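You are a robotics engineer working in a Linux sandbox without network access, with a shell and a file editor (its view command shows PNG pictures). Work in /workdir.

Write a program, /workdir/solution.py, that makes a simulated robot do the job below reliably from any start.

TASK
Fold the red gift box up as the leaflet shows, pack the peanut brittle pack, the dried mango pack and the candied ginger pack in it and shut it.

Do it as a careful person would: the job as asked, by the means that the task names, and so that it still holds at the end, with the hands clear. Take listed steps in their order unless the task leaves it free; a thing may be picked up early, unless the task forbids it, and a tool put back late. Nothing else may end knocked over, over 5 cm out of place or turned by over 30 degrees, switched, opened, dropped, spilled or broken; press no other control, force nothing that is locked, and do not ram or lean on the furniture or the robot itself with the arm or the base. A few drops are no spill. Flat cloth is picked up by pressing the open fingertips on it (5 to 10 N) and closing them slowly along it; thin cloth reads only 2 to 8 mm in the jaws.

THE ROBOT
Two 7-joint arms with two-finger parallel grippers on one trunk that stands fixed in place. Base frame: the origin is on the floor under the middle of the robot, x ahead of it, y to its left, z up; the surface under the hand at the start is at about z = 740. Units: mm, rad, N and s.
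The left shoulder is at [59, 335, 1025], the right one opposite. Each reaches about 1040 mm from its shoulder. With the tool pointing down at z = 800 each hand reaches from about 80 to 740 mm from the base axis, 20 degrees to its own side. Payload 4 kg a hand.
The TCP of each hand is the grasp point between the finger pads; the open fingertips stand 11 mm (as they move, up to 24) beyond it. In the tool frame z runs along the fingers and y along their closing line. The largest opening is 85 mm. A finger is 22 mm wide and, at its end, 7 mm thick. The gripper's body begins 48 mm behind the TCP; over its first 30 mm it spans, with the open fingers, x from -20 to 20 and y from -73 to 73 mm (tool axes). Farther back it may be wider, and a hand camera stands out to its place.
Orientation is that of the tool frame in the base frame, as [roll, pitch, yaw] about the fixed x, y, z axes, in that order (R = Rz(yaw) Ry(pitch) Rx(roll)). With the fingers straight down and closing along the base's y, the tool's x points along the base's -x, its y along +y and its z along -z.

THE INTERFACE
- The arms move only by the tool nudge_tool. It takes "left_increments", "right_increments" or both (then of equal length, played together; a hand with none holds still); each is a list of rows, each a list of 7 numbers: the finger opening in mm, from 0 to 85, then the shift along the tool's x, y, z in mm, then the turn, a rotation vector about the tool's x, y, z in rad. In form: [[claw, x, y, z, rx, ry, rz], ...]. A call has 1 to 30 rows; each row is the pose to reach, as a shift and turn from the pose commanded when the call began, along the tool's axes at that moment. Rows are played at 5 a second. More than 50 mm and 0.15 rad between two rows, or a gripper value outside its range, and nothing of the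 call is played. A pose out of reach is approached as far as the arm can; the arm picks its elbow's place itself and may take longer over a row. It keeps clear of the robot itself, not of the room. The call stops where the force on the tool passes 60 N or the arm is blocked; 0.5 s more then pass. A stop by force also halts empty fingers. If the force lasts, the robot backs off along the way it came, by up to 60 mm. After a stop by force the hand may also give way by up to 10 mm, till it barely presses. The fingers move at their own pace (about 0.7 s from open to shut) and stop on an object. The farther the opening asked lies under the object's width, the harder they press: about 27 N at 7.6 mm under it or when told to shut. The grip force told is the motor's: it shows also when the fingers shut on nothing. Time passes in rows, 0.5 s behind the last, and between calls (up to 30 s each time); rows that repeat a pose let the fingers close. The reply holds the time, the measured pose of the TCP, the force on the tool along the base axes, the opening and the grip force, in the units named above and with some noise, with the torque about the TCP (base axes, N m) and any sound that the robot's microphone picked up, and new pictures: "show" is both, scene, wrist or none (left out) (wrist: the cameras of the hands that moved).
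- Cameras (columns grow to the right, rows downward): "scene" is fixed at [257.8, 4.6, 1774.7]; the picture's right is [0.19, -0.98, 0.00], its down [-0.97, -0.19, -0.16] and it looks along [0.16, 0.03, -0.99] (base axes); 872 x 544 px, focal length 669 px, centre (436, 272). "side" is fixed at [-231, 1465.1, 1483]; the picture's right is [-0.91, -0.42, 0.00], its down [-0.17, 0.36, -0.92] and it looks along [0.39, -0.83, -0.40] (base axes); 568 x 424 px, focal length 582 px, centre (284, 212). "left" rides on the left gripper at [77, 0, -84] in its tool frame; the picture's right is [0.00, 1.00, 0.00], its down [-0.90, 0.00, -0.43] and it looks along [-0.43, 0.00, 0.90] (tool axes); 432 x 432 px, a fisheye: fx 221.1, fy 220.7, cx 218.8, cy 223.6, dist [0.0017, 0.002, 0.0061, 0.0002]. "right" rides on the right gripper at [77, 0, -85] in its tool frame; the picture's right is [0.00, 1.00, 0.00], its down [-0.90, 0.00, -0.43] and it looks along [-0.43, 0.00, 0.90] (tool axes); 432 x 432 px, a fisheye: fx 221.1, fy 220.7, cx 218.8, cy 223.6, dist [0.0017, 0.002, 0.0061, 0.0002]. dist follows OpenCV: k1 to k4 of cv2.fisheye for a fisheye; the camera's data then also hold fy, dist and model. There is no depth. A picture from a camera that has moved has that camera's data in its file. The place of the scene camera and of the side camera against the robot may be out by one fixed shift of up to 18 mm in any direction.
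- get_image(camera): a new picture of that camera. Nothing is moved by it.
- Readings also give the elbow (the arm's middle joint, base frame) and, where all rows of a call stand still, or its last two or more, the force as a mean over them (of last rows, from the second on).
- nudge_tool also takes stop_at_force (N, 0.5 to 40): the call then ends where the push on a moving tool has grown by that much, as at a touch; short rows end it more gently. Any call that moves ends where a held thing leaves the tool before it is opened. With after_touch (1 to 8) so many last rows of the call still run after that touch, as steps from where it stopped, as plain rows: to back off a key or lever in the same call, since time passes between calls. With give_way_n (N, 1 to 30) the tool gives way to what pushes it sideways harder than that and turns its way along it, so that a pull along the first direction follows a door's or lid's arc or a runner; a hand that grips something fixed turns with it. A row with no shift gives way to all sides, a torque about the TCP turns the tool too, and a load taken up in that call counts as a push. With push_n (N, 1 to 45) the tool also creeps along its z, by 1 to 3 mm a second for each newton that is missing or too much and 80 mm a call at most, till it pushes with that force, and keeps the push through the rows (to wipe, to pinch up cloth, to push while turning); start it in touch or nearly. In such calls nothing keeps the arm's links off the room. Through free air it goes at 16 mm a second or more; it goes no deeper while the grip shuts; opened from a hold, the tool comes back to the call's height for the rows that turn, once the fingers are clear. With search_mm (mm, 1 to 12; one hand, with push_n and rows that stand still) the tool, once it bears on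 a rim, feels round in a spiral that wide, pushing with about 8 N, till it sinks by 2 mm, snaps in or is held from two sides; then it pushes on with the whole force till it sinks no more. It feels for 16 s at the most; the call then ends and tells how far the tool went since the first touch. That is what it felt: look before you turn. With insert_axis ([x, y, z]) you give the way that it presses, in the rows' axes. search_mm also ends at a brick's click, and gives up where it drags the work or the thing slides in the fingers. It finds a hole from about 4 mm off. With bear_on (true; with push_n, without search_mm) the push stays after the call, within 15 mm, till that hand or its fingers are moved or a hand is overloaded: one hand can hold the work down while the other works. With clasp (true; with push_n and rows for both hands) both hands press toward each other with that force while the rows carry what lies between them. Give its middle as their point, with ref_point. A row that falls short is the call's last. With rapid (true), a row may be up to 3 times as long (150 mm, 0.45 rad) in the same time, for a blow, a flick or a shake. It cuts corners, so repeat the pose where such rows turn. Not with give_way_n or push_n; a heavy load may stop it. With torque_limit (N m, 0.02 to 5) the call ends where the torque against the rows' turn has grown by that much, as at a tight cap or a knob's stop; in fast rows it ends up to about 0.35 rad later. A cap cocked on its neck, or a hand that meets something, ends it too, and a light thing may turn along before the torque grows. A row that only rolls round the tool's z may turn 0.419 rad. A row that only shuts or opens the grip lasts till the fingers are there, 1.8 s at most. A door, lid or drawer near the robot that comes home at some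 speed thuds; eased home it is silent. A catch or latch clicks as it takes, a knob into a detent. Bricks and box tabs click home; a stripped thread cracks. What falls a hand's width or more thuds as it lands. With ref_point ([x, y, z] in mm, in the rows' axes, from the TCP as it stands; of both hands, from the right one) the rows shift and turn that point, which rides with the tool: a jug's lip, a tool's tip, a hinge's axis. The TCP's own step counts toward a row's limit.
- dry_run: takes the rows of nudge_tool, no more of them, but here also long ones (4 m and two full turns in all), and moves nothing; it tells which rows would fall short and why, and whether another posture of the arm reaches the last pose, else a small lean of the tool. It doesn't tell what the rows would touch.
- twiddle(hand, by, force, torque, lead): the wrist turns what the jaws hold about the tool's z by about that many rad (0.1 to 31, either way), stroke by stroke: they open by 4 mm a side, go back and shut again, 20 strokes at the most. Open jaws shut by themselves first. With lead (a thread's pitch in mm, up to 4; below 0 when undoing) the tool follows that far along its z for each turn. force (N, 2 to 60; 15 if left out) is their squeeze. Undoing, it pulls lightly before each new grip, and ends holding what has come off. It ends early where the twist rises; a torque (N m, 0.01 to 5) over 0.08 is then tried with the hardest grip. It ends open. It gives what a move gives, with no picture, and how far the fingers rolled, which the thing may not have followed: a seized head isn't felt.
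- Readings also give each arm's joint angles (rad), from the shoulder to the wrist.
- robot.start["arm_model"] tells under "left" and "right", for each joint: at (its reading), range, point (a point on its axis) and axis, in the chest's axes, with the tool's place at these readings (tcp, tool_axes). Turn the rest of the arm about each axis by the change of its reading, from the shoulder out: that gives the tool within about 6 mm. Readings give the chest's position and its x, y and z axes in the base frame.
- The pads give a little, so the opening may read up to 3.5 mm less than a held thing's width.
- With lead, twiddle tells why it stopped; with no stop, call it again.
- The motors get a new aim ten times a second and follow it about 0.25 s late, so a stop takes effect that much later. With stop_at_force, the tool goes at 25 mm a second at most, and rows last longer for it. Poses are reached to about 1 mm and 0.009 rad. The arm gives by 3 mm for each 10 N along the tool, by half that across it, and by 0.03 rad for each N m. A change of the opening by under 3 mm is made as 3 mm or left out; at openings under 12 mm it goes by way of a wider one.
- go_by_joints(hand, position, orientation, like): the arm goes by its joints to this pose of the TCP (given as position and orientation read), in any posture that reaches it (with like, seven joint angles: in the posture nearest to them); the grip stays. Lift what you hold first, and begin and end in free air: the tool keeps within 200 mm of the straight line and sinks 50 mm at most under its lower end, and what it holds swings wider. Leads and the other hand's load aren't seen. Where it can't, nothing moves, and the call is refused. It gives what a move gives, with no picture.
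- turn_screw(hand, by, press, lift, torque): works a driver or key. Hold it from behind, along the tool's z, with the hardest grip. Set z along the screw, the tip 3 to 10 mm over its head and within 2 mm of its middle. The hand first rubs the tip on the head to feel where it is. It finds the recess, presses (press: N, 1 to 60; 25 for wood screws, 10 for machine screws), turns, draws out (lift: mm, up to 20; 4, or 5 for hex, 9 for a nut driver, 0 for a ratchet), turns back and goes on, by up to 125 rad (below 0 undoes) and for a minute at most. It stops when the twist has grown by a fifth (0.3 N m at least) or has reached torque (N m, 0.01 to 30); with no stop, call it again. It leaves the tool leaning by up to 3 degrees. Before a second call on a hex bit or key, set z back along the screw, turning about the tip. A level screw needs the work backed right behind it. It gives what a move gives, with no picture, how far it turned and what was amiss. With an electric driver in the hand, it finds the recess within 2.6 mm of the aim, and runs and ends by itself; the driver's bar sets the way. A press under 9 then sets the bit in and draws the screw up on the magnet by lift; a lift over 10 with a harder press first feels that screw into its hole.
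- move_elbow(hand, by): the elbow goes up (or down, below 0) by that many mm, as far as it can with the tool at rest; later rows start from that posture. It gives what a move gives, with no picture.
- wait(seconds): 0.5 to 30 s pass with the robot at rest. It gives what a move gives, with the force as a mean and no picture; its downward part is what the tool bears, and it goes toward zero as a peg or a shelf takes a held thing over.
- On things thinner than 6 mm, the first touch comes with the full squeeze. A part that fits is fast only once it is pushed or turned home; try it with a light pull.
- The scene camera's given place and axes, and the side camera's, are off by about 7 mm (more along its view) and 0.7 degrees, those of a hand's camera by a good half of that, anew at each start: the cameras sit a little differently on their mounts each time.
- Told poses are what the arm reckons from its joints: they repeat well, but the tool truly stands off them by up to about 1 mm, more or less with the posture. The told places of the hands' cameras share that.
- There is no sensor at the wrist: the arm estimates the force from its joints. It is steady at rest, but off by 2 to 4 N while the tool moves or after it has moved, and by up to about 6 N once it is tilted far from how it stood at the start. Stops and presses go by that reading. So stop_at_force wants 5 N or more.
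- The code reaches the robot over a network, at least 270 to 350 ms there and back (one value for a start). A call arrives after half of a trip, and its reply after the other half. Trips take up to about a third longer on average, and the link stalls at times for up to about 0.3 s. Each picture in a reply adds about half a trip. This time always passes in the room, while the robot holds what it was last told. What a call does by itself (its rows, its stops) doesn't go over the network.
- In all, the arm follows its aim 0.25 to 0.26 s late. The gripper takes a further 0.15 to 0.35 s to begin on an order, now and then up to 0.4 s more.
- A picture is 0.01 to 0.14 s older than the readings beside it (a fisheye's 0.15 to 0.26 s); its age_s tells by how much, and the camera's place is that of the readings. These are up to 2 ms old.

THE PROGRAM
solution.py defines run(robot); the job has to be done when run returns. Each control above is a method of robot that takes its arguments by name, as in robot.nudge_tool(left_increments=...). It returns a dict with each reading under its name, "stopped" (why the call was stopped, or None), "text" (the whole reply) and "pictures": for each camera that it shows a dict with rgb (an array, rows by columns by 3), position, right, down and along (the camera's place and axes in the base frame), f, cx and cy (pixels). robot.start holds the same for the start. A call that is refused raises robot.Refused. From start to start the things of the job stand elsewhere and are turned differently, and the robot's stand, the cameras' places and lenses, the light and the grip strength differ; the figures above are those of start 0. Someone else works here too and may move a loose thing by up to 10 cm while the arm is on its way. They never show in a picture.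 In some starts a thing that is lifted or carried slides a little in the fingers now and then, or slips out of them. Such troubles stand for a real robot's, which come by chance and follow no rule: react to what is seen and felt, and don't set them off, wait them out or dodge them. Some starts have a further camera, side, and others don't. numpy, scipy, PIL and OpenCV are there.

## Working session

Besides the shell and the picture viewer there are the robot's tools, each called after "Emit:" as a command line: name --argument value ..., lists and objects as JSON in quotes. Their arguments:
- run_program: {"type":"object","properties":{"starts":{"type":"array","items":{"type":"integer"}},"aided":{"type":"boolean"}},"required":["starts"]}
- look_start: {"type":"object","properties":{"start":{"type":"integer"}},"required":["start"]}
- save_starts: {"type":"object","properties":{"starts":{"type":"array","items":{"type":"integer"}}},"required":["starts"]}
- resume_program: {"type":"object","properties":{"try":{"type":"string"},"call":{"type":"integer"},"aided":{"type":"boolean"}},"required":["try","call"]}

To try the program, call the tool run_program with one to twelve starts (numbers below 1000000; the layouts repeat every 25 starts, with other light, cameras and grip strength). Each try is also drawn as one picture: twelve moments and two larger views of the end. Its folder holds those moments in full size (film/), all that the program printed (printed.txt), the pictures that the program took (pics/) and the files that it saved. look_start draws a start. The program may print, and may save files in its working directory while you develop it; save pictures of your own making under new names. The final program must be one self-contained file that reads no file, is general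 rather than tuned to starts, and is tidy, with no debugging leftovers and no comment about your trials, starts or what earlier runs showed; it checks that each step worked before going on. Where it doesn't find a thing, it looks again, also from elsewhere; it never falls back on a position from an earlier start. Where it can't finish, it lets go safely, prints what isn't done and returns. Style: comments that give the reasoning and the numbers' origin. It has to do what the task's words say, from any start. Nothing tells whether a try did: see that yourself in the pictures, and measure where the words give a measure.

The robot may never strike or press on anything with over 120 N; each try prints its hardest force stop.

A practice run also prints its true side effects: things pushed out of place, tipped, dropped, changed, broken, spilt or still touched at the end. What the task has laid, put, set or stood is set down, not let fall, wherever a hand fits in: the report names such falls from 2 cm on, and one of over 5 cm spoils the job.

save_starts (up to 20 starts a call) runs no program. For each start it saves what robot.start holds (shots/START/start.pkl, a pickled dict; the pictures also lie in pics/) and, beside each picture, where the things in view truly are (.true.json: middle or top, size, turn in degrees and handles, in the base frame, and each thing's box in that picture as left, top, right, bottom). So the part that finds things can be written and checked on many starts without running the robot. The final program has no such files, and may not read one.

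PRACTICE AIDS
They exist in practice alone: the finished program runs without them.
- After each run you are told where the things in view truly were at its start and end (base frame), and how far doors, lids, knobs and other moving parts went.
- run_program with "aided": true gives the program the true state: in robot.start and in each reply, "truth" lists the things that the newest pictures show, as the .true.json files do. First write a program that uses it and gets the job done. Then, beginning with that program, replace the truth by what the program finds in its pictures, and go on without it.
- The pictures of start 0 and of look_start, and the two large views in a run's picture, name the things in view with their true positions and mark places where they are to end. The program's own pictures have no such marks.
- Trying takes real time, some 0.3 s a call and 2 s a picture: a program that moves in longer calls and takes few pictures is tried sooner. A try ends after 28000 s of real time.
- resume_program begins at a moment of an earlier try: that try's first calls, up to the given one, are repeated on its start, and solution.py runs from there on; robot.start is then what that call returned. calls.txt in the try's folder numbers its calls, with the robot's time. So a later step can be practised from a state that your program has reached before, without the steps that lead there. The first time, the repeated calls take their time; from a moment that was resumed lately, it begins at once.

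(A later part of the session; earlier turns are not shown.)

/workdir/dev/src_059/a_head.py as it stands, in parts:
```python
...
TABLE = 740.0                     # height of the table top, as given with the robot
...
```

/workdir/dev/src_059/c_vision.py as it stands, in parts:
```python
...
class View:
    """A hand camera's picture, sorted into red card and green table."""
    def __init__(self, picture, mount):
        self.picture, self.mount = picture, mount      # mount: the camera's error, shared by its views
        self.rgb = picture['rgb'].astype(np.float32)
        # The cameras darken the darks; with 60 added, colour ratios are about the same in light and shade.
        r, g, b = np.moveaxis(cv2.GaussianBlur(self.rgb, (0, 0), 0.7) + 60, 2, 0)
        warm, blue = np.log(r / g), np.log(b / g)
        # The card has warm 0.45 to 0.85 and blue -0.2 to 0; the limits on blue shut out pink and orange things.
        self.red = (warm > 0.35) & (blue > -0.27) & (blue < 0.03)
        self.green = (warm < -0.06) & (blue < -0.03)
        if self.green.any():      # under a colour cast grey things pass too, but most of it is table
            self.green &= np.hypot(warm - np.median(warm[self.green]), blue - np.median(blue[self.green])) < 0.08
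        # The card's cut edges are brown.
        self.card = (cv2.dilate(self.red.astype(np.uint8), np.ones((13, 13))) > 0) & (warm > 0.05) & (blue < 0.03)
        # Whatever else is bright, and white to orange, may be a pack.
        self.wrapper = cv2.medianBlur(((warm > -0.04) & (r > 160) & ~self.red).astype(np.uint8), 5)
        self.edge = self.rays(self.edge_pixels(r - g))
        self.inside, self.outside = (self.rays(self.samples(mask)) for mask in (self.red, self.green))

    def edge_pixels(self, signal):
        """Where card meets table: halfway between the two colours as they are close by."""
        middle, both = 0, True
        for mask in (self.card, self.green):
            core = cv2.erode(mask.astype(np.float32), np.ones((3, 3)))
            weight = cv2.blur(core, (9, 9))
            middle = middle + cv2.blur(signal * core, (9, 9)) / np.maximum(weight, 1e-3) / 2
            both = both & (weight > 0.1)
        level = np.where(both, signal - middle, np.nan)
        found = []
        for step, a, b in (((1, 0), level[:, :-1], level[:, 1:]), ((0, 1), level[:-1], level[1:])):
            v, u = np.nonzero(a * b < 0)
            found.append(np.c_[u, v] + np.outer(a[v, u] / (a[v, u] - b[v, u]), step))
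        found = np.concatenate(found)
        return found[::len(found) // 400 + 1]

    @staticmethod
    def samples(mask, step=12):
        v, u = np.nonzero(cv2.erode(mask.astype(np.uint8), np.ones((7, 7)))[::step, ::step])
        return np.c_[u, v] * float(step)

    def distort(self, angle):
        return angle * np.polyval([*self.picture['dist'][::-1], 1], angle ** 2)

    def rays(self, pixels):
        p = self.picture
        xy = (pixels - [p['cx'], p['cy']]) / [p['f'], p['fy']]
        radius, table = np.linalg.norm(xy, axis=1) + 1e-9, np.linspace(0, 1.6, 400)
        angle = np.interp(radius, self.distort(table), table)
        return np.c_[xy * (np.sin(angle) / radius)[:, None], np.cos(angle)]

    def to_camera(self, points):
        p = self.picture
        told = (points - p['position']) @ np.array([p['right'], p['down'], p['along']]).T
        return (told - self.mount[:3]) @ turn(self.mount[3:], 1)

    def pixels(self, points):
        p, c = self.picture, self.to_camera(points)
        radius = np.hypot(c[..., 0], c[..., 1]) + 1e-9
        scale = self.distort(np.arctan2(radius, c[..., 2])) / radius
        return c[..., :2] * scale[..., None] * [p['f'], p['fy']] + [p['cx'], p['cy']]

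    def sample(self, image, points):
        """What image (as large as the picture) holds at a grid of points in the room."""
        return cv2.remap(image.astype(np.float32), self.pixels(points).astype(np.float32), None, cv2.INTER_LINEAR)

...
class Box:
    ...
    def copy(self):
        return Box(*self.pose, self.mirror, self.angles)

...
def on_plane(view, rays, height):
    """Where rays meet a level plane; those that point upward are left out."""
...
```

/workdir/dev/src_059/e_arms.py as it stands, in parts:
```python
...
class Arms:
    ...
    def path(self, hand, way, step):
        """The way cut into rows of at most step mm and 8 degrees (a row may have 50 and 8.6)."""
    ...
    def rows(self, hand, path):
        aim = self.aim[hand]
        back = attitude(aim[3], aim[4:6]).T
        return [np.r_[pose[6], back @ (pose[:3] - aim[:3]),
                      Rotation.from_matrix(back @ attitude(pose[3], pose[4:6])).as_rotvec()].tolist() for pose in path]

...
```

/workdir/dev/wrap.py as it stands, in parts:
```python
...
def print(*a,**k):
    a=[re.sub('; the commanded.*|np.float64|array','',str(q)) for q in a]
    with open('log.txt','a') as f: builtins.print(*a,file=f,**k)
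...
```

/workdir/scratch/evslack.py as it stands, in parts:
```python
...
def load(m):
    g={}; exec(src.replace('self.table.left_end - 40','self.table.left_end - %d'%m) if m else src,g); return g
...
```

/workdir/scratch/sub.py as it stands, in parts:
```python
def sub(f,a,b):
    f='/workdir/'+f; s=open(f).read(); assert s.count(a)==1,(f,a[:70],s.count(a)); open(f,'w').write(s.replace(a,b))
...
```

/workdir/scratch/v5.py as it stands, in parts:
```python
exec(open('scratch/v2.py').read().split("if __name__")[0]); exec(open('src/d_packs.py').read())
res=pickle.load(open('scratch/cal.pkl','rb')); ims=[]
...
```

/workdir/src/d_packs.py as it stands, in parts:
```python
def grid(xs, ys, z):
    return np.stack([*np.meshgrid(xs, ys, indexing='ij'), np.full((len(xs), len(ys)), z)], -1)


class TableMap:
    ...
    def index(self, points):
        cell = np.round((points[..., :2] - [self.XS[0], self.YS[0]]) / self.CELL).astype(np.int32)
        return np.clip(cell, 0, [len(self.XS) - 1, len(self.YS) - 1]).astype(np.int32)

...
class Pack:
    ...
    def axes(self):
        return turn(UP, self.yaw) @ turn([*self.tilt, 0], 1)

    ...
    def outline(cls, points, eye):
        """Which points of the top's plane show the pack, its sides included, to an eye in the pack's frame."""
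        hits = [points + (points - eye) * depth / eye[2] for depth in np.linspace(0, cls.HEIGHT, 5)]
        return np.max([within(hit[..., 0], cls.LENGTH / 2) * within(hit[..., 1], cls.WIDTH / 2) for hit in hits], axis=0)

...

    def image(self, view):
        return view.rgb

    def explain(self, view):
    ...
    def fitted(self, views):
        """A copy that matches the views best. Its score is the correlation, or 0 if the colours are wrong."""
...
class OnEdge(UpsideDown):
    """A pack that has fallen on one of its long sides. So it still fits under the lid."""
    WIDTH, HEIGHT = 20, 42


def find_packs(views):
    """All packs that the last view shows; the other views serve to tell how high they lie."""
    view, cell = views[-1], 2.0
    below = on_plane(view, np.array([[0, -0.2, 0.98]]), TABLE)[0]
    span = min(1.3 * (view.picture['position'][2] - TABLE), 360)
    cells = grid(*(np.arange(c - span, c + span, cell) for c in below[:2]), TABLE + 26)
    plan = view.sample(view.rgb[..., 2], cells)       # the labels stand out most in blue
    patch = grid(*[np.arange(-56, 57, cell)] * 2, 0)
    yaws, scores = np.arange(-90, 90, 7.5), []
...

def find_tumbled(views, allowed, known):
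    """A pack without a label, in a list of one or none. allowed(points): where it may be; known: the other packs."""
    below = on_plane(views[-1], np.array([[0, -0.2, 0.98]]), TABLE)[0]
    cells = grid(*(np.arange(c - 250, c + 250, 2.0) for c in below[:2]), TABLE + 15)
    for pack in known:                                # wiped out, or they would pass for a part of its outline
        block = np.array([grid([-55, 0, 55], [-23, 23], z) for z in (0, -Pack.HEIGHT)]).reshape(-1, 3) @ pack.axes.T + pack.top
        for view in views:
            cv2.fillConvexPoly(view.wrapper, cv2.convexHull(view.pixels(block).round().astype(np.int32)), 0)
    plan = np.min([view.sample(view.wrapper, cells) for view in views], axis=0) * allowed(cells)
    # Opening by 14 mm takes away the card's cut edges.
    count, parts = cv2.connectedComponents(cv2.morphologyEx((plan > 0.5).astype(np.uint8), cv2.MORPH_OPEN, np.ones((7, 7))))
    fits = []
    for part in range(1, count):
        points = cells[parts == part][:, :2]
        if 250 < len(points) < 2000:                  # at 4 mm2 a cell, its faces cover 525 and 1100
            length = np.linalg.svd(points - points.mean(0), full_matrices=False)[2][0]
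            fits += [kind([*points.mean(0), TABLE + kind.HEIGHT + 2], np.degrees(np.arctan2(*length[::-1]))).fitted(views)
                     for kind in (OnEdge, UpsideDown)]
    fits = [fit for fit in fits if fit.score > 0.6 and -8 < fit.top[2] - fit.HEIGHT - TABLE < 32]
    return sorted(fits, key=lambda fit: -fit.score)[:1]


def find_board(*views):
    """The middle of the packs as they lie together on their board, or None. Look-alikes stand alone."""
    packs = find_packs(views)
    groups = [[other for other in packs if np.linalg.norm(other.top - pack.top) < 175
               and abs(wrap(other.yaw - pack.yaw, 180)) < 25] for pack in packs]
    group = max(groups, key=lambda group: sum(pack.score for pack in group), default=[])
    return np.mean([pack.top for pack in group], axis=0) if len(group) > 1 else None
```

```bash
cd /workdir; D=$(ls -d runs/* | tail -1); cut -c1-200 $D/log.txt | grep -v -E "^ c[0-9]+ t"; grep -A3 -E "dragged" $D/dbg.txt | head -12 | cut -c1-400
```

```text
c10 stock 0 [('P', [470, -329, 769], -39, [-1, 0], (0.82)), ('P', [519, -269, 768], -38, [-3, 2], (0.78)), ('P', [416, -350, 771], -39, [3, -2], (0.74))]
    true pea [416, -351, 758] -39 t0 | dri [469, -329, 758] -39 t0 | can [518, -269, 758] -39 t0
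drag [-12 -12   0]
  STOP c12 drag 1 (right hand): the force on the tool changed by as much as 
c24 stock 0 [('P', [470, -329, 768], -39, [-3, 1], (0.83)), ('P', [518, -269, 767], -38, [-2, 1], (0.79)), ('P', [405, -363, 770], -38, [0, -2], (0.72))]
    true pea [404, -363, 758] -39 t0 | dri [469, -329, 758] -39 t0 | can [518, -269, 758] -39 t0
DROP at [ 507. -333.] -26
packing: dropped on purpose
c44 stock 0 [('P', [469, -330, 768], -42, [-5, 2], (0.82)), ('P', [523, -262, 767], -34, [-1, 2], (0.76)), ('P', [528, -321, 768], -37, [0, 0], (0.69))]
    true pea [528, -321, 758] -38 t0 | dri [469, -330, 758] -40 t0 | can [522, -262, 758] -35 t0
drag [-12 -24   0]
  STOP c46 drag 1 (right hand): the force on the tool changed by as much as 
c58 stock 0 [('P', [457, -353, 769], -40, [-7, 2], (0.8)), ('P', [523, -261, 767], -34, [-1, 2], (0.77)), ('P', [528, -321, 767], -37, [-3, 2], (0.73))]
    true pea [528, -321, 758] -38 t0 | dri [457, -354, 758] -40 t0 | can [522, -262, 758] -35 t0
DROP at [ 494. -295.] -36
packing: dropped on purpose
c78 stock 0 [('P', [430, -259, 767], -30, [-3, -6], (0.83)), ('P', [528, -321, 767], -36, [-2, 1], (0.76)), ('P', [524, -259, 768], -37, [0, 1], (0.73))]
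    true pea [528, -321, 758] -38 t0 | dri [431, -259, 757] -30 t7 | can [524, -259, 758] -38 t0
DROP at [ 522. -206.] -36
packing: dropped on purpose
c110 stock 0 [('P', [524, -259, 767], -37, [0, 1], (0.77)), ('P', [528, -322, 766], -37, [0, 0], (0.77))]
    true pea [528, -321, 758] -38 t0 | dri [530, -178, 763] -42 t88 | can [524, -259, 758] -38 t0
drag [ -8 -20   0]
  STOP c112 drag 1 (right hand): the force on the tool changed by as much as 
c138 stock 0 [('P', [521, -341, 768], -38, [-1, 0], (0.79)), ('P', [524, -258, 767], -37, [-3, 1], (0.78))]
    true pea [521, -341, 758] -38 t0 | dri [530, -178, 763] -42 t88 | can [524, -259, 758] -38 t0
DROP at [ 499. -272.] -38
packing: dropped on purpose
c170 stock 0 [('P', [524, -259, 768], -37, [-1, 1], (0.75))]
    true pea [478, -299, 769] -47 t90 | dri [530, -178, 763] -42 t88 | can [524, -259, 758] -38 t0
DROP at [527. 207.] -94
packing: dropped on purpose
c202 stock 0 [('O', [531, -179, 784], -40, [-1, 2], (0.98))]
    true pea [478, -299, 769] -47 t90 | dri [530, -178, 763] -42 t88 | can [528, 206, 801] -94 t4
DROP at [441. 211.] -91
packing: dropped on purpose
c233 stock 0 [('P', [508, -208, 752], -53, [-9, 7], (0.62))]
    true pea [478, -299, 769] -47 t90 | dri [442, 228, 792] -91 t84 | can [528, 206, 801] -94 t4
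packing: the pack is not where it was seen
c241 stock 0 [('O', [441, 224, 808], 88, [-8, 21], (0.86))]
    true pea [478, -299, 769] -47 t90 | dri [442, 228, 792] -91 t84 | can [528, 206, 801] -94 t4
  STOP c253 carry 1 (right hand): the force on the tool changed by as much as 
setting a pack down: stopped in row 1 (right hand): the force on the tool changed by as much as was asked
 slide [495.8 137.2  13.2] [-44.  -10.   -1.1] slack -27
packing: the box was moved
 slide [532.1  25.1   7.1] [-72.  100.    1.9] slack -99
c292 stock 0 []
    true pea [489, -367, 769] -62 t90 | dri [504, 262, 761] -141 t90 | can [525, 201, 801] -95 t3
packing: no pack was found
c314 stock 0 []
    true pea [489, -367, 769] -62 t90 | dri [504, 262, 761] -141 t90 | can [525, 201, 801] -95 t3
packing: no pack was found
c336 stock 0 []
    true pea [489, -367, 769] -62 t90 | dri [504, 262, 761] -141 t90 | can [525, 201, 801] -95 t3
packing: no pack was found
c341 stock 0 [('P', [530, 200, 800], 83, [0, 0], (0.6))]
    true pea [489, -367, 769] -62 t90 | dri [504, 262, 761] -141 t90 | can [525, 201, 801] -95 t3
drag [40 28  0]
  STOP c344 drag 1 (right hand): the force on the tool changed by as much as 
c368 stock 0 []
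    true pea [489, -367, 769] -62 t90 | dri [504, 263, 761] -142 t90 | can [563, 232, 801] -96 t2
packing: no pack was found
 slide [491.  147.2   8.6] [-28.  -20.    0.5] slack -21
c384 stock 0 [('P', [541, 212, 798], 84, [-3, 1], (0.63))]
    true pea [489, -367, 769] -62 t90 | dri [504, 263, 761] -142 t90 | can [534, 211, 801] -95 t2
drag [28 24  0]
  STOP c387 drag 1 (right hand): the force on the tool changed by as much as 
c411 stock 0 []
    true pea [489, -367, 769] -62 t90 | dri [502, 266, 761] -139 t90 | can [582, 216, 750] -88 t180
packing: no pack was found
c435 stock 0 []
    true pea [489, -367, 769] -62 t90 | dri [502, 266, 761] -139 t90 | can [582, 216, 750] -88 t180
packing: no pack was found
c457 stock 0 []
    true pea [489, -367, 769] -62 t90 | dri [502, 266, 761] -139 t90 | can [582, 216, 750] -88 t180
packing: no pack was found
c479 stock 0 []
    true pea [489, -367, 769] -62 t90 | dri [502, 266, 761] -139 t90 | can [582, 216, 750] -88 t180
packing: no pack was found
c501 stock 0 []
    true pea [489, -367, 769] -62 t90 | dri [502, 266, 761] -139 t90 | can [582, 216, 750] -88 t180
packing: no pack was found
c523 stock 0 []
    true pea [489, -367, 769] -62 t90 | dri [502, 266, 761] -139 t90 | can [582, 216, 750] -88 t180
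packing: no pack was found
FAILED Failed('packing')
end c523 t1401 elbow (366.9, 'hover') end 638.0
dragged [ 3.9  0.9 -0.1  0.1 -0.3 -0.1  0. ] [3.1 3.2 7.1] clock: 422.2
left_position: [445.0, 416.1, 929.9]
left_orientation: [3.14, -0.002, 0.0]
left_contact_force: [-1.0, 1.1, 0.6]
--
dragged [ 1.4  0.5 -0.2  0.1 -0.2 -0.1  0. ] [ 1.4 -0.3  8.5] clock: 489.1
left_position: [444.7, 415.2, 929.9]
left_orientation: [3.14, -0.002, 0.0]
left_contact_force: [-2.3, 1.1, -0.7]
--
dragged [ 2.5  1.5 -0.3  0.2 -0.6 -0.3  0. ] [2.4 3.2 7.5] clock: 619.7
left_position: [444.9, 415.8, 929.9]
```

```bash
cd /workdir; D=runs/062_start215; grep -E "^ c[0-9]+ t" $D/dbg.txt | sed -n 8,24p | cut -c1-110; grep -h "^slid " runs/05[0-4]*/dbg.txt | awk '{print}' | sort -k2,2 | head -40 | cut -c1-70 | tr '\n' ';'; cat > scratch/dpics.py <<'E'
import sys,pickle,cv2,numpy as np
D=pickle.load(open('runs/%s/data.pkl'%sys.argv[1],'rb')); want=[int(a) for a in sys.argv[2].split(',')] if len(sys.argv)>2 else None
if want is None:
    print(' '.join('%d%s'%(p['n'],p['cam'][0]) for p in D['pics']))
else:
    ims=[]
    for p in D['pics']:
        if p['n'] in want:
            im=cv2.imdecode(p['pic']['rgb'],1)[...,::-1].copy()[:340,20:412]; cv2.putText(im,'%d%s'%(p['n'],p['cam'][0]),(3,16),0,0.6,(0,255,255),2); ims.append(im)
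    c=min(4,len(ims))
    while len(ims)%c: ims.append(ims[0]*0)
    cv2.imwrite('scratch/m.png',np.vstack([np.hstack(ims[i:i+c]) for i in range(0,len(ims),c)]))
E
echo; python3 scratch/dpics.py 062_start215 | cut -c1-700
```

```text
 c153 t696 cost0.02 mv1 e-0.2,0.9,-0.1 
 c185 t762 cost0.01 mv1 e-0.1,1.3,-0.1 
 c216 t825 cost0.01 mv1 e-0.2,2.2,0.1 
 c241 t874 cost0.01 mv1 e-0.4,1.4,0.2 
 c251 t895 cost0.23 mv46 e9.3,-116.9,-5.9 
 c258 t908 cost0.03 mv134 e-0.5,0.5,0.2 
 c263 t914 cost0.05 mv2 e-1.7,0.9,0.5 
 c270 t924 cost0.01 mv8 e-0.6,1.6,0.4 
 c275 t931 cost0.01 mv1 e-1.2,1.2,0.4 
 c297 t972 cost0.01 mv1 e-0.8,1.3,0.3 
 c319 t1014 cost0.02 mv0 e-0.6,1.4,0.3 
 c341 t1053 cost0.01 mv1 e-1.1,1.5,0.4 
 c351 t1080 cost0.01 mv34 e-0.3,1.8,0.3 
 c372 t1121 cost0.02 mv2 e-1.5,0.8 
 c379 t1131 cost0.01 mv8 e-0.7,1.0,0.4 
 c384 t1138 cost0.02 mv1 e-1.5,1.9,0.5 
 c394 t1165 cost0.01 mv23 e-1.5,1.3,0.5 
slid 0.49 [ 0.5  1.  -0.3] [4.5 0.4];slid 0.54 [0.2 0.1 0. ] [5. 0.];slid 0.59 [ 2.   3.7 -2.2] [4.  1.7];slid 0.59 [0. 0. 0.] [5. 0.];slid 0.61 [ 0.2  0.4 -0.3] [4.2 0.3];slid 0.61 [ 0.3  0.2 -0. ] [-2.7  0.8];slid 0.61 [0.3 0.2 0.1] [-3.4  0.5];slid 0.63 [ 0.5  0.8 -0.3] [4.6 0.7];slid 0.64 [ 0.8  1.8 -1.1] [-0.5  0.8];slid 0.64 [ 2.6  5.1 -2.4] [2.  1.9];slid 0.65 [ 1.2  2.6 -3.5] [2.1 2. ];slid 0.65 [0. 0. 0.] [12.  0.];slid 0.66 [1.  1.1 1.8] [-3.3 -1.2];slid 0.67 [ 0.9  2.1 -1.9] [2.5 1.9];slid 0.67 [0. 0. 0.] [-5. -0.];slid 0.67 [0. 0. 0.] [0. 0.];slid 0.68 [ 0.1  0.1 -0.1] [-2.6  0.7];slid 0.68 [0.1 0.1 0.3] [-5. -0.];slid 0.69 [0. 0. 0.] [0. 0.];slid 0.69 [1.1 1.4 2.6] [1.1 1. ];slid 0.70 [ 0.6  1.6 -0.9] [-0.9  1.2];slid 0.70 [ 0.7  1.4 -1.8] [2.9 1.2];slid 0.70 [1.1 1.2 1.3] [9.8 0.2];slid 0.71 [0. 0. 0.] [0. 0.];slid 0.71 [0.8 0.8 1.3] [ 1.3 -0.6];slid 0.71 [1.5 1.4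 1. ] [1.6 4.7];slid 0.72 [ 0.  0. -0.] [ 0. -0.];slid 0.72 [ 0.3  0.8 -0.7] [-0.2  0.3];slid 0.72 [ 1.2  1.8 -1.8] [4.3 1.1];slid 0.72 [ 1.3  2.3 -3.4] [1.6 2.1];slid 0.73 [ 0.   1.  -0.6] [-4.6  1.2];slid 0.73 [ 0.3  0.5 -0.8] [-11.2   0.5];slid 0.73 [0. 0. 0.] [-12.   0.];slid 0.73 [0.4 0.4 0.5] [0.6 0.1];slid 0.73 [2.  1.5 1.8] [ 9.1 -0.6];slid 0.74 [0.2 0.3 0.5] [1.5 0.6];slid 0.75 [ 0.2  0.9 -0.6] [-0.9  0.7];slid 0.75 [ 0.4  3.3 -1.8] [-10.7   0.5];slid 0.75 [ 0.5  1.2 -0.9] [-1.   1.2];slid 0.75 [ 1.1  1.7 -2.1] [4.  1.7];
3l 5l 8r 10r 17l 19l 22r 24r 26r 37l 39l 42r 44r 51l 53l 56r 58r 60r 71l 73l 76r 78r 80r 91l 93l 96r 98r 100r 102r 104r 106r 108r 110r 117l 119l 122r 124r 126r 128r 130r 134r 136r 138r 140r 151l 153l 156r 158r 160r 162r 164r 166r 168r 170r 172r 183l 185l 188r 190r 192r 194r 196r 198r 200r 202r 204r 214l 216l 219r 221r 223r 225r 227r 229r 231r 233r 235r 239l 241l 244r 250l 251r 257l 258r 262l 263r 269l 270r 273l 275l 278r 280r 282r 284r 286r 288r 290r 292r 295l 297l 300r 302r 304r 306r 308r 310r 312r 314r 317l 319l 322r 324r 326r 328r 330r 332r 334r 336r 339l 341l 349l 351l 354r 356r 358r 360r 362r 364r 366r 368r 371l 372r 378l 379r 382l 384l 392l 394l 397r 399r 401r 403r 405r 407r 409r 411r 
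```

```bash
cd /workdir; python3 scratch/dpics.py 062_start215 96,98,156,158,239,241,244,250,251,258,278,280
```

```text
(no output)
```

View /workdir/scratch/m.png

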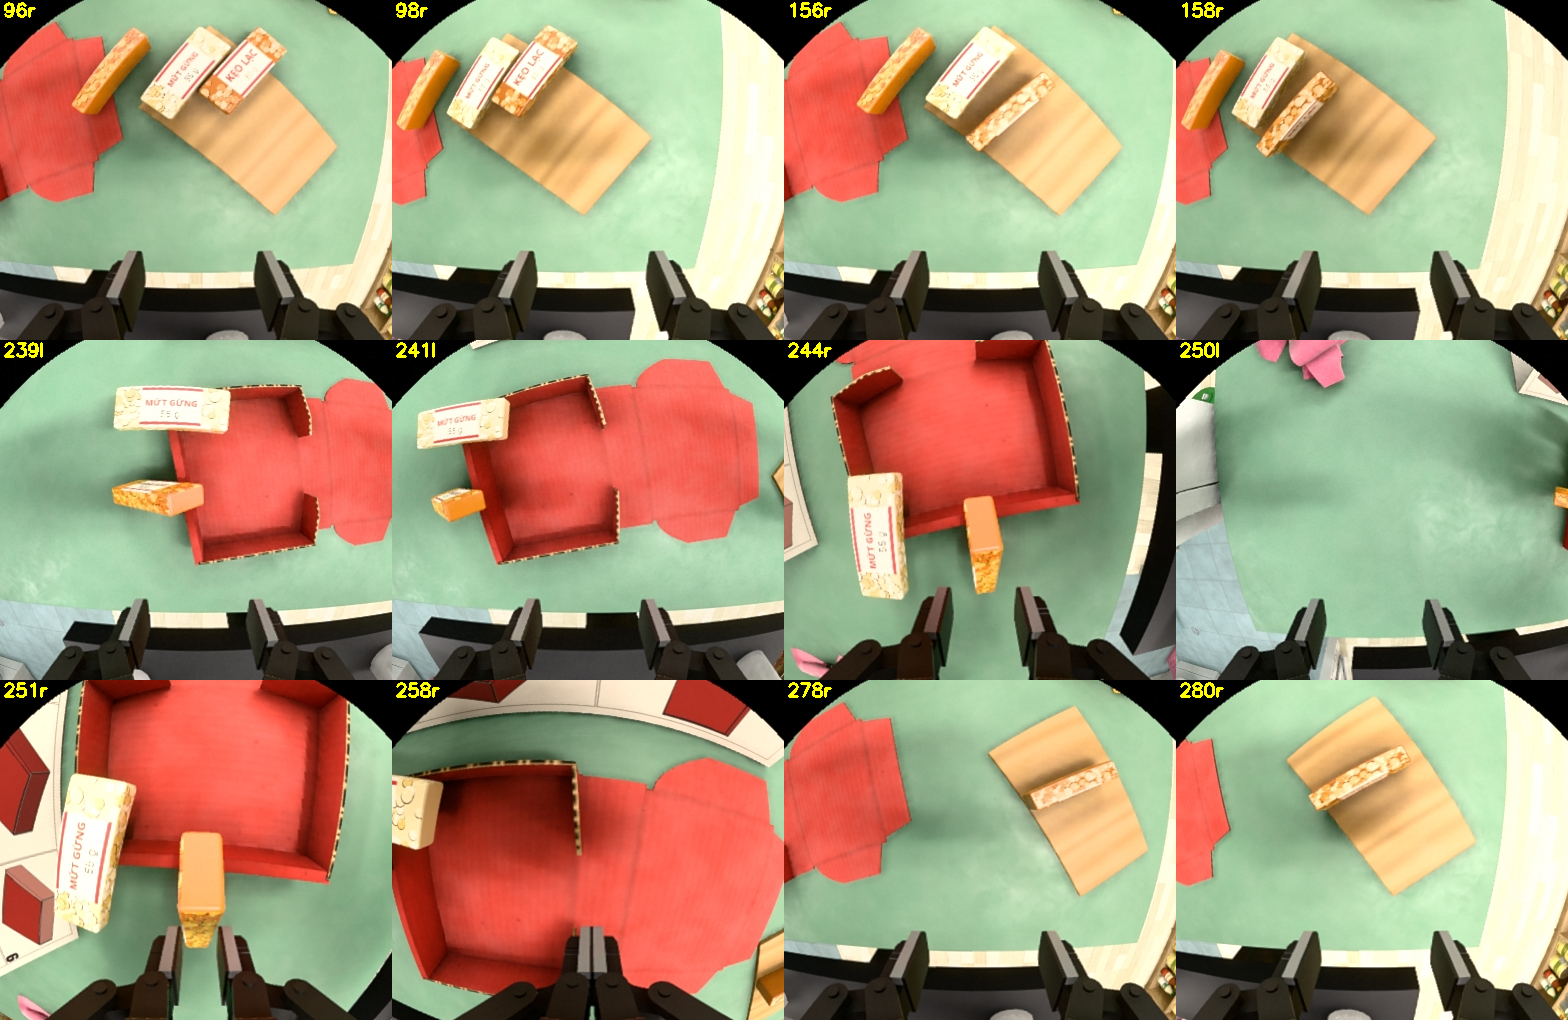

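```bash
cd /workdir; grep -H -E "STOP.*(carry|pack).*held thing" runs/*/log.txt | cut -c6-90; grep -H "held thing" runs/05[79]*/printed.txt | cut -c6-80; ls runs | wc -l; grep -l -E "^placed|placed " runs/*/log.txt | wc -l
cat > scratch/chroma.py <<'E'
import sys,pickle,cv2,numpy as np
D=pickle.load(open('runs/%s/data.pkl'%sys.argv[1],'rb')); want=[int(a) for a in sys.argv[2].split(',')]; rows=[]
for p in D['pics']:
    if p['n'] in want:
        rgb=cv2.imdecode(p['pic']['rgb'],1).astype(np.float32)
        r,g,b=np.moveaxis(cv2.GaussianBlur(rgb,(0,0),0.7)+60,2,0); warm,blue=np.log(r/g),np.log(b/g)
        red=(warm>0.35)&(blue>-0.27)&(blue<0.03); w=cv2.medianBlur(((warm>-0.04)&(r>160)&~red).astype(np.uint8),5)>0
        w[230:]=0; w[:,370:]=0
        m=np.median(warm[w]),np.median(blue[w]); d=np.hypot(warm-m[0],blue-m[1]); print(p['n'],np.round(m,2))
        c=lambda a:a[10:230,70:370]
        g3=lambda a:np.repeat(np.clip(a,0,255).astype(np.uint8)[...,None],3,2)
        rows.append(np.hstack([c(rgb[...,::-1].astype(np.uint8)),c(g3((warm-m[0])*800+128)),c(g3((blue-m[1])*800+128)),c(g3(cv2.blur(d,(3,3))*1600*w))]))
cv2.imwrite('scratch/m.png',np.vstack(rows))
E
python3 scratch/chroma.py 062_start215 156,158,278,280
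```

```text
039_start2/log.txt:  STOP c313 carry 4 (right hand): the held thing left the tool
039_start5/log.txt:  STOP c437 carry 7 (right hand): the held thing left the tool
044_start17/log.txt:  STOP c342 carry 5 (right hand): the held thing left the tool
044_start25/log.txt:  STOP c286 carry 4 (right hand): the held thing left the tool
046_start18/log.txt:  STOP c299 carry 4 (right hand): the held thing left the tool
047_start43/log.txt:  STOP c448 carry 4 (right hand): the held thing left the tool
053_start88/log.txt:  STOP c214 carry 4 (right hand): the held thing left the tool
053_start88/log.txt:  STOP c260 carry 6 (right hand): the held thing left the tool
054_start104/log.txt:  STOP c204 carry 13 (right hand): the held thing left the tool
054_start105/log.txt:  STOP c257 carry 4 (right hand): the held thing left the tool
054_start116/log.txt:  STOP c211 carry 8 (right hand): the held thing left the tool
059_start213/printed.txt:packing: stopped in row 4 (right hand): the held t
059_start213/printed.txt:packing: stopped in row 4 (right hand): the held t
059_start213/printed.txt:packing: stopped in row 6 (right hand): the held t
059_start215/printed.txt:packing: stopped in row 5 (right hand): the held t
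059_start217/printed.txt:packing: stopped in row 4 (right hand): the held t
166
71
156 [ 0.13 -0.28]
158 [ 0.19 -0.31]
278 [ 0.18 -0.29]
280 [ 0.13 -0.29]
```

View /workdir/scratch/m.png

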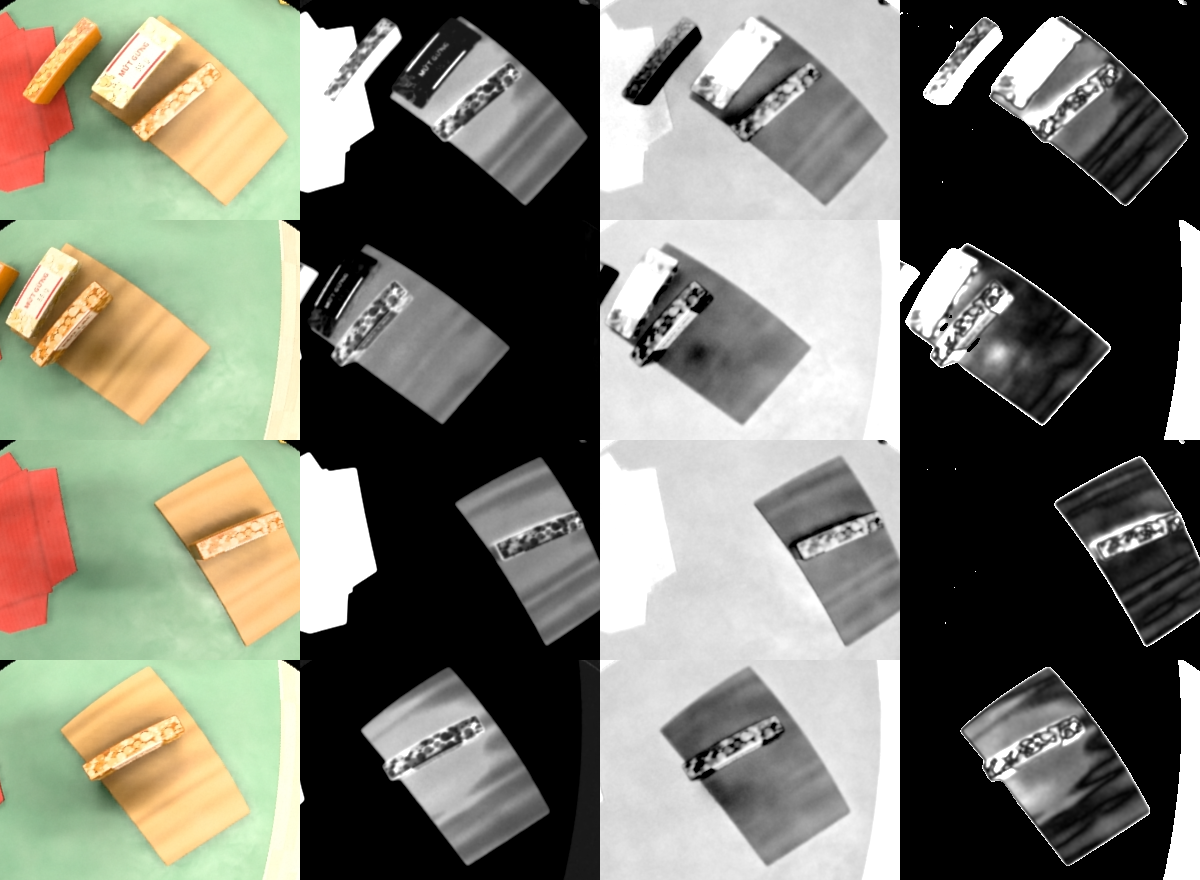

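```bash
cd /workdir; cat > scratch/speck.py <<'E'
import sys,glob,os,json,cv2,numpy as np
def measure(rgb):
    b=np.log(rgb[...,2]+60); fine=cv2.GaussianBlur(b,(0,0),1.0)-cv2.GaussianBlur(b,(0,0),2.5)
    return cv2.medianBlur(np.clip(np.abs(fine)*4000,0,255).astype(np.uint8),9)
tiles=[]
for d in sorted(glob.glob('runs/05[79]_*')):
    N=sorted([os.path.basename(p)[:-5] for p in glob.glob(d+'/pics/*right.json')],key=lambda n:int(n.split('_')[0]))
    n=[n for n in N if abs(json.load(open(d+'/pics/'+n+'.json'))['position'][2]-1014.5)<2 and int(n.split('_')[0])>150][0]
    rgb=cv2.imread(d+'/pics/'+n+'.png')[...,::-1].astype(np.float32); m=measure(rgb)
    c=lambda a:a[30:230,165:365]
    t=np.hstack([c(rgb[...,::-1].astype(np.uint8)),np.repeat(c(m)[...,None],3,2)]).copy(); cv2.putText(t,d[-3:],(3,14),0,0.5,(0,255,255),2); tiles.append(t)
cv2.imwrite('scratch/m.png',np.vstack([np.hstack(tiles[i:i+4]) for i in range(0,20,4)]))
E
python3 scratch/speck.py
```

```text
(no output)
```

View /workdir/scratch/m.png

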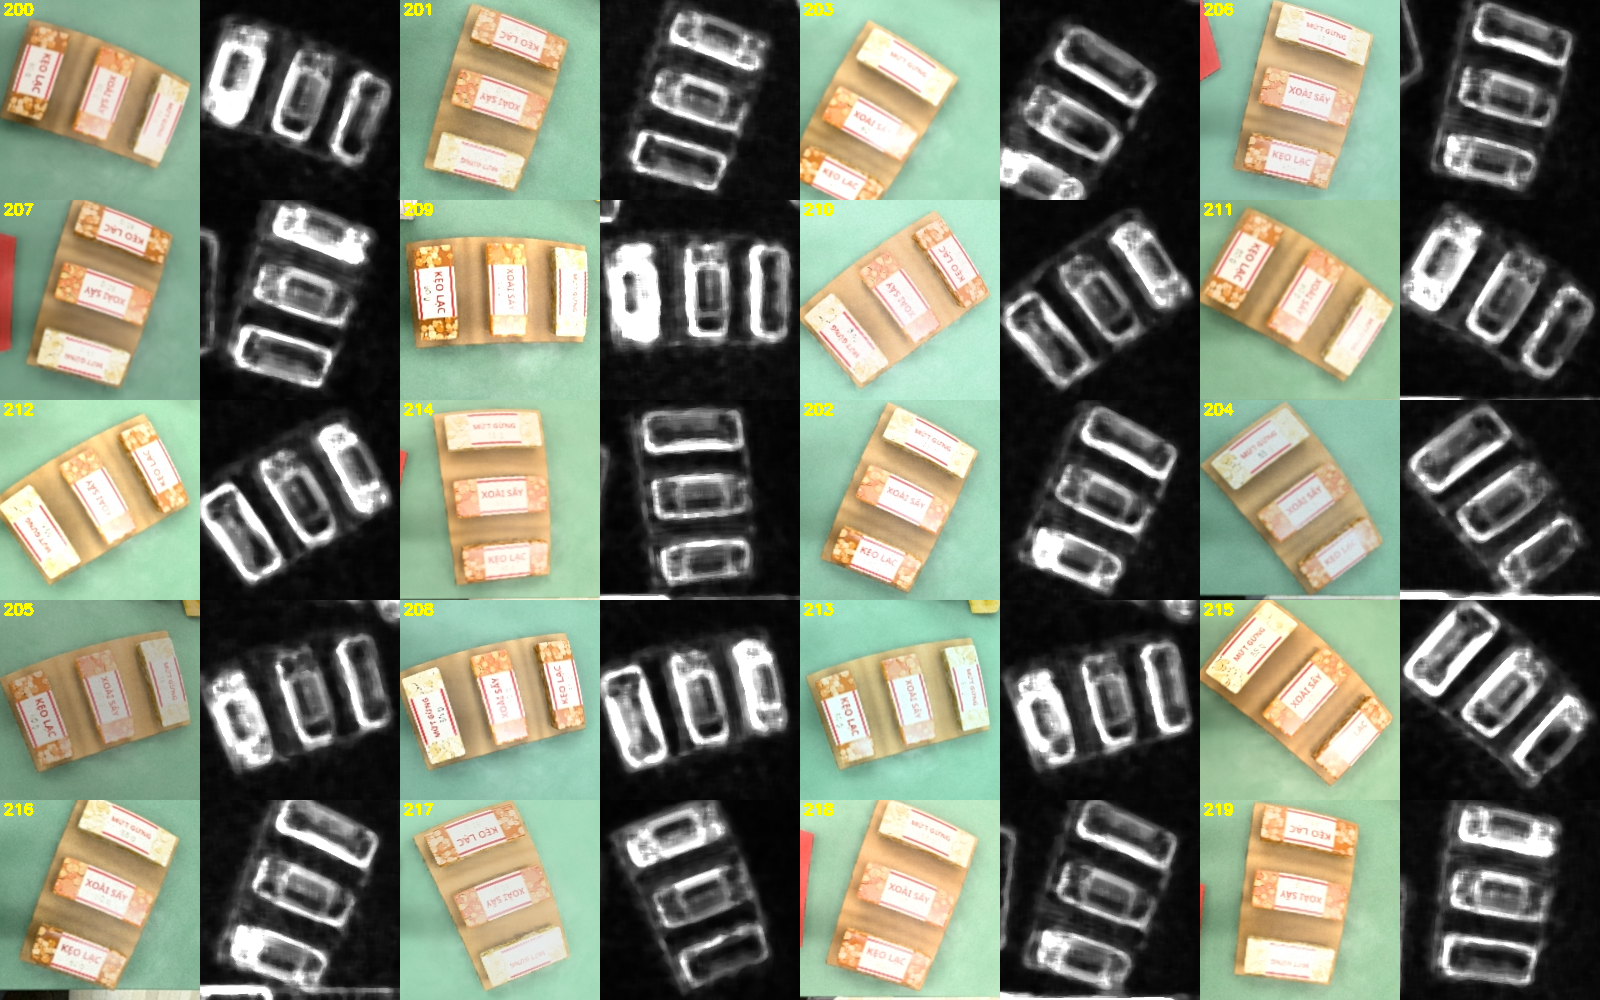

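```bash
cd /workdir
PYTHONPATH=scratch python3 - <<'E'
from sub import *
sub('src/c_vision.py','''        self.edge = self.rays(self.edge_pixels(r - g))
''','''        self.speckled = self.wrapper & self.rough(np.log(b))
        self.edge = self.rays(self.edge_pixels(r - g))
''')
sub('src/c_vision.py','''    def edge_pixels(self, signal):''','''    @staticmethod
    def rough(shade):
        """Where the shade varies by 1 % within a few pixels. In blue the wrappers do, but not the board or its edges."""
        fine = np.abs(cv2.GaussianBlur(shade, (0, 0), 0.7) - cv2.GaussianBlur(shade, (0, 0), 2.4)) > 0.01
        spread = cv2.dilate(cv2.medianBlur(fine.astype(np.uint8), 9), np.ones((7, 7)))
        return cv2.erode(spread, np.ones((13, 13)))   # the blurs reach 3 pixels beyond the thing

    def blot(self, packs):
        """Wipes these packs out of the masks, or they would pass for a part of their neighbour's outline."""
        for pack in packs:
            block = np.array([grid([-55, 0, 55], [-23, 23], z) for z in (0, -pack.HEIGHT)]).reshape(-1, 3)
            hull = cv2.convexHull(self.pixels(block @ pack.axes.T + pack.top).round().astype(np.int32))
            for mask in (self.wrapper, self.speckled):
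                cv2.fillConvexPoly(mask, hull, 0)
        return self

    def edge_pixels(self, signal):''')
sub('src/d_packs.py','''    def image(self, view):
        return cv2.blur(view.wrapper * np.float32(255), (3, 3))
''','''    @staticmethod
    def mask(view):
        return view.wrapper

    def image(self, view):
        return cv2.blur(self.mask(view) * np.float32(255), (3, 3))
''')
sub('src/d_packs.py','''    WIDTH, HEIGHT = 20, 42

''','''    WIDTH, HEIGHT = 20, 42


class OnEdgeOnBoard(OnEdge):
    """The board has a wrapper's colour, so there the outline is that of the speckles."""

    @staticmethod
    def mask(view):
        return view.speckled

''')
s=open('/workdir/src/d_packs.py').read()
a=s.index('def find_tumbled'); b=s.index('def find_board')
s=s[:a]+'''def find_tumbled(views, allowed, kinds=(OnEdge, UpsideDown)):
    """A pack without a label, in a list of one or none. allowed(points): where it may be."""
    below = on_plane(views[-1], np.array([[0, -0.2, 0.98]]), TABLE)[0]
    cells = grid(*(np.arange(c - 250, c + 250, 2.0) for c in below[:2]), TABLE + 28)
    plan = np.min([view.sample(kinds[0].mask(view), cells) for view in views], axis=0) * allowed(cells)
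    # Opening by 14 mm takes away the card's cut edges.
    count, parts = cv2.connectedComponents(cv2.morphologyEx((plan > 0.5).astype(np.uint8), cv2.MORPH_OPEN, np.ones((7, 7))))
    fits = []
    for part in range(1, count):
        points = cells[parts == part][:, :2]
        if 250 < len(points) < 2000:                  # at 4 mm2 a cell, its faces cover 525 and 1100
            length = np.linalg.svd(points - points.mean(0), full_matrices=False)[2][0]
            fits += [kind([*points.mean(0), TABLE + kind.HEIGHT + 2], np.degrees(np.arctan2(*length[::-1]))).fitted(views)
                     for kind in kinds]
    fits = [fit for fit in fits if fit.score > 0.6 and -8 < fit.top[2] - fit.HEIGHT - TABLE < 32]
    return sorted(fits, key=lambda fit: -fit.score)[:1]


'''+s[b:]
open('/workdir/src/d_packs.py','w').write(s)
E
cat > scratch/dd.py <<'E'
"""helpers for the pictures of a dev run"""
import sys,pickle,glob,os,cv2,numpy as np
exec(''.join(open(f).read() for f in sorted(glob.glob('/workdir/src/[a-d]*.py'))))
np.set_printoptions(precision=1,suppress=True,linewidth=170)
class Dev:
    def __init__(s,run):
        s.D=pickle.load(open('/workdir/runs/%s/data.pkl'%run,'rb')); s.P={p['n']:p for p in s.D['pics']}
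    def view(s,n):
        p=s.P[n]; return View({**p['pic'],'rgb':cv2.imdecode(p['pic']['rgb'],1)},s.D['mounts'][p['cam']])
    def truth(s,n): return {t['name'].split()[0]:t for t in s.P[n]['truth'] or [] if t['name'].endswith('pack') or 'board' in t['name']}
    def pairs(s,cam):
        L=[n for n,p in s.P.items() if p['cam']==cam]; pos=lambda n:np.array(s.P[n]['pic']['position'])
        return [(a,b) for a,b in zip(L,L[1:]) if b-a<=3 and abs(pos(a)[2]-1014)<4 and abs(pos(b)[2]-1014)<4 and abs(pos(a)[1]-pos(b)[1]-110)<4 and abs(pos(a)[0]-pos(b)[0])<4]
def show(p): return '%s%s y%.0f t%s %.2f'%(type(p).__name__[-5:],p.top.round().astype(int).tolist(),p.yaw,p.tilt.round().astype(int).tolist(),p.score)
def showt(T): return ' | '.join('%s %s %.0f t%.0f'%(k[:3],np.array(t['centre']).round().astype(int).tolist(),t['yaw'],t.get('tilt',0)) for k,t in T.items() if k!='sweets')
E
cat > scratch/t1.py <<'E'
exec(open('scratch/dd.py').read())
d=Dev('062_start215'); tiles=[]
print(d.P[156]['truth'][0].keys())
for a,b in d.pairs('right'):
    if not 150<a<300: continue
    V=[d.view(a),d.view(b)]; T=d.truth(b); known=find_packs(V)
    if 'sweets' not in T: continue
    bd=np.array(T['sweets']['centre']); [v.blot(known) for v in V]
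    F=find_tumbled(V,lambda p:np.linalg.norm((p-bd)[...,:2],axis=-1)<170,(OnEdgeOnBoard,))
    print(a,b,[show(p) for p in F],showt({k:t for k,t in T.items() if k=='peanut'}))
    if len(tiles)<8: tiles+= [np.hstack([v.rgb[:260,60:380,::-1].astype(np.uint8),np.repeat(v.speckled[:260,60:380,None]*255,3,2)]) for v in V]
cv2.imwrite('scratch/m.png',np.vstack([np.hstack(tiles[i:i+2]) for i in range(0,8,2)]))
E
python3 scratch/t1.py
```

```text
dict_keys(['name', 'centre', 'size', 'yaw', 'tilt', 'foot_top_z'])
156 158 ['Board[529, -180, 783] y-42 t[4, 2] 0.96'] pea [478, -299, 769] -47 t90
160 162 ['Board[535, -183, 789] y-40 t[0, 17] 0.91'] pea [478, -299, 769] -47 t90
164 166 [] pea [478, -299, 769] -47 t90
168 170 ['Board[532, -179, 781] y-39 t[1, 6] 0.97'] pea [478, -299, 769] -47 t90
188 190 ['Board[529, -180, 783] y-41 t[4, 2] 0.96'] pea [478, -299, 769] -47 t90
192 194 ['Board[538, -183, 780] y-40 t[-2, 15] 0.83'] pea [478, -299, 769] -47 t90
196 198 ['Board[477, -307, 796] y-40 t[-2, 5] 0.68'] pea [478, -299, 769] -47 t90
200 202 ['Board[532, -179, 781] y-40 t[0, 4] 0.97'] pea [478, -299, 769] -47 t90
219 221 ['Board[478, -299, 782] y-45 t[0, 0] 0.90'] pea [478, -299, 769] -47 t90
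223 225 ['Board[480, -299, 787] y-47 t[1, 1] 0.65'] pea [478, -299, 769] -47 t90
227 229 ['Board[477, -306, 795] y-41 t[-3, 4] 0.80'] pea [478, -299, 769] -47 t90
231 233 ['Board[478, -301, 786] y-45 t[-2, 0] 0.88'] pea [478, -299, 769] -47 t90
278 280 ['Board[491, -366, 785] y-59 t[-1, 2] 0.84'] pea [489, -367, 769] -62 t90
286 288 ['Board[487, -370, 792] y120 t[1, -1] 0.80'] pea [489, -367, 769] -62 t90
290 292 ['Board[488, -366, 787] y-58 t[3, 0] 0.89'] pea [489, -367, 769] -62 t90
```

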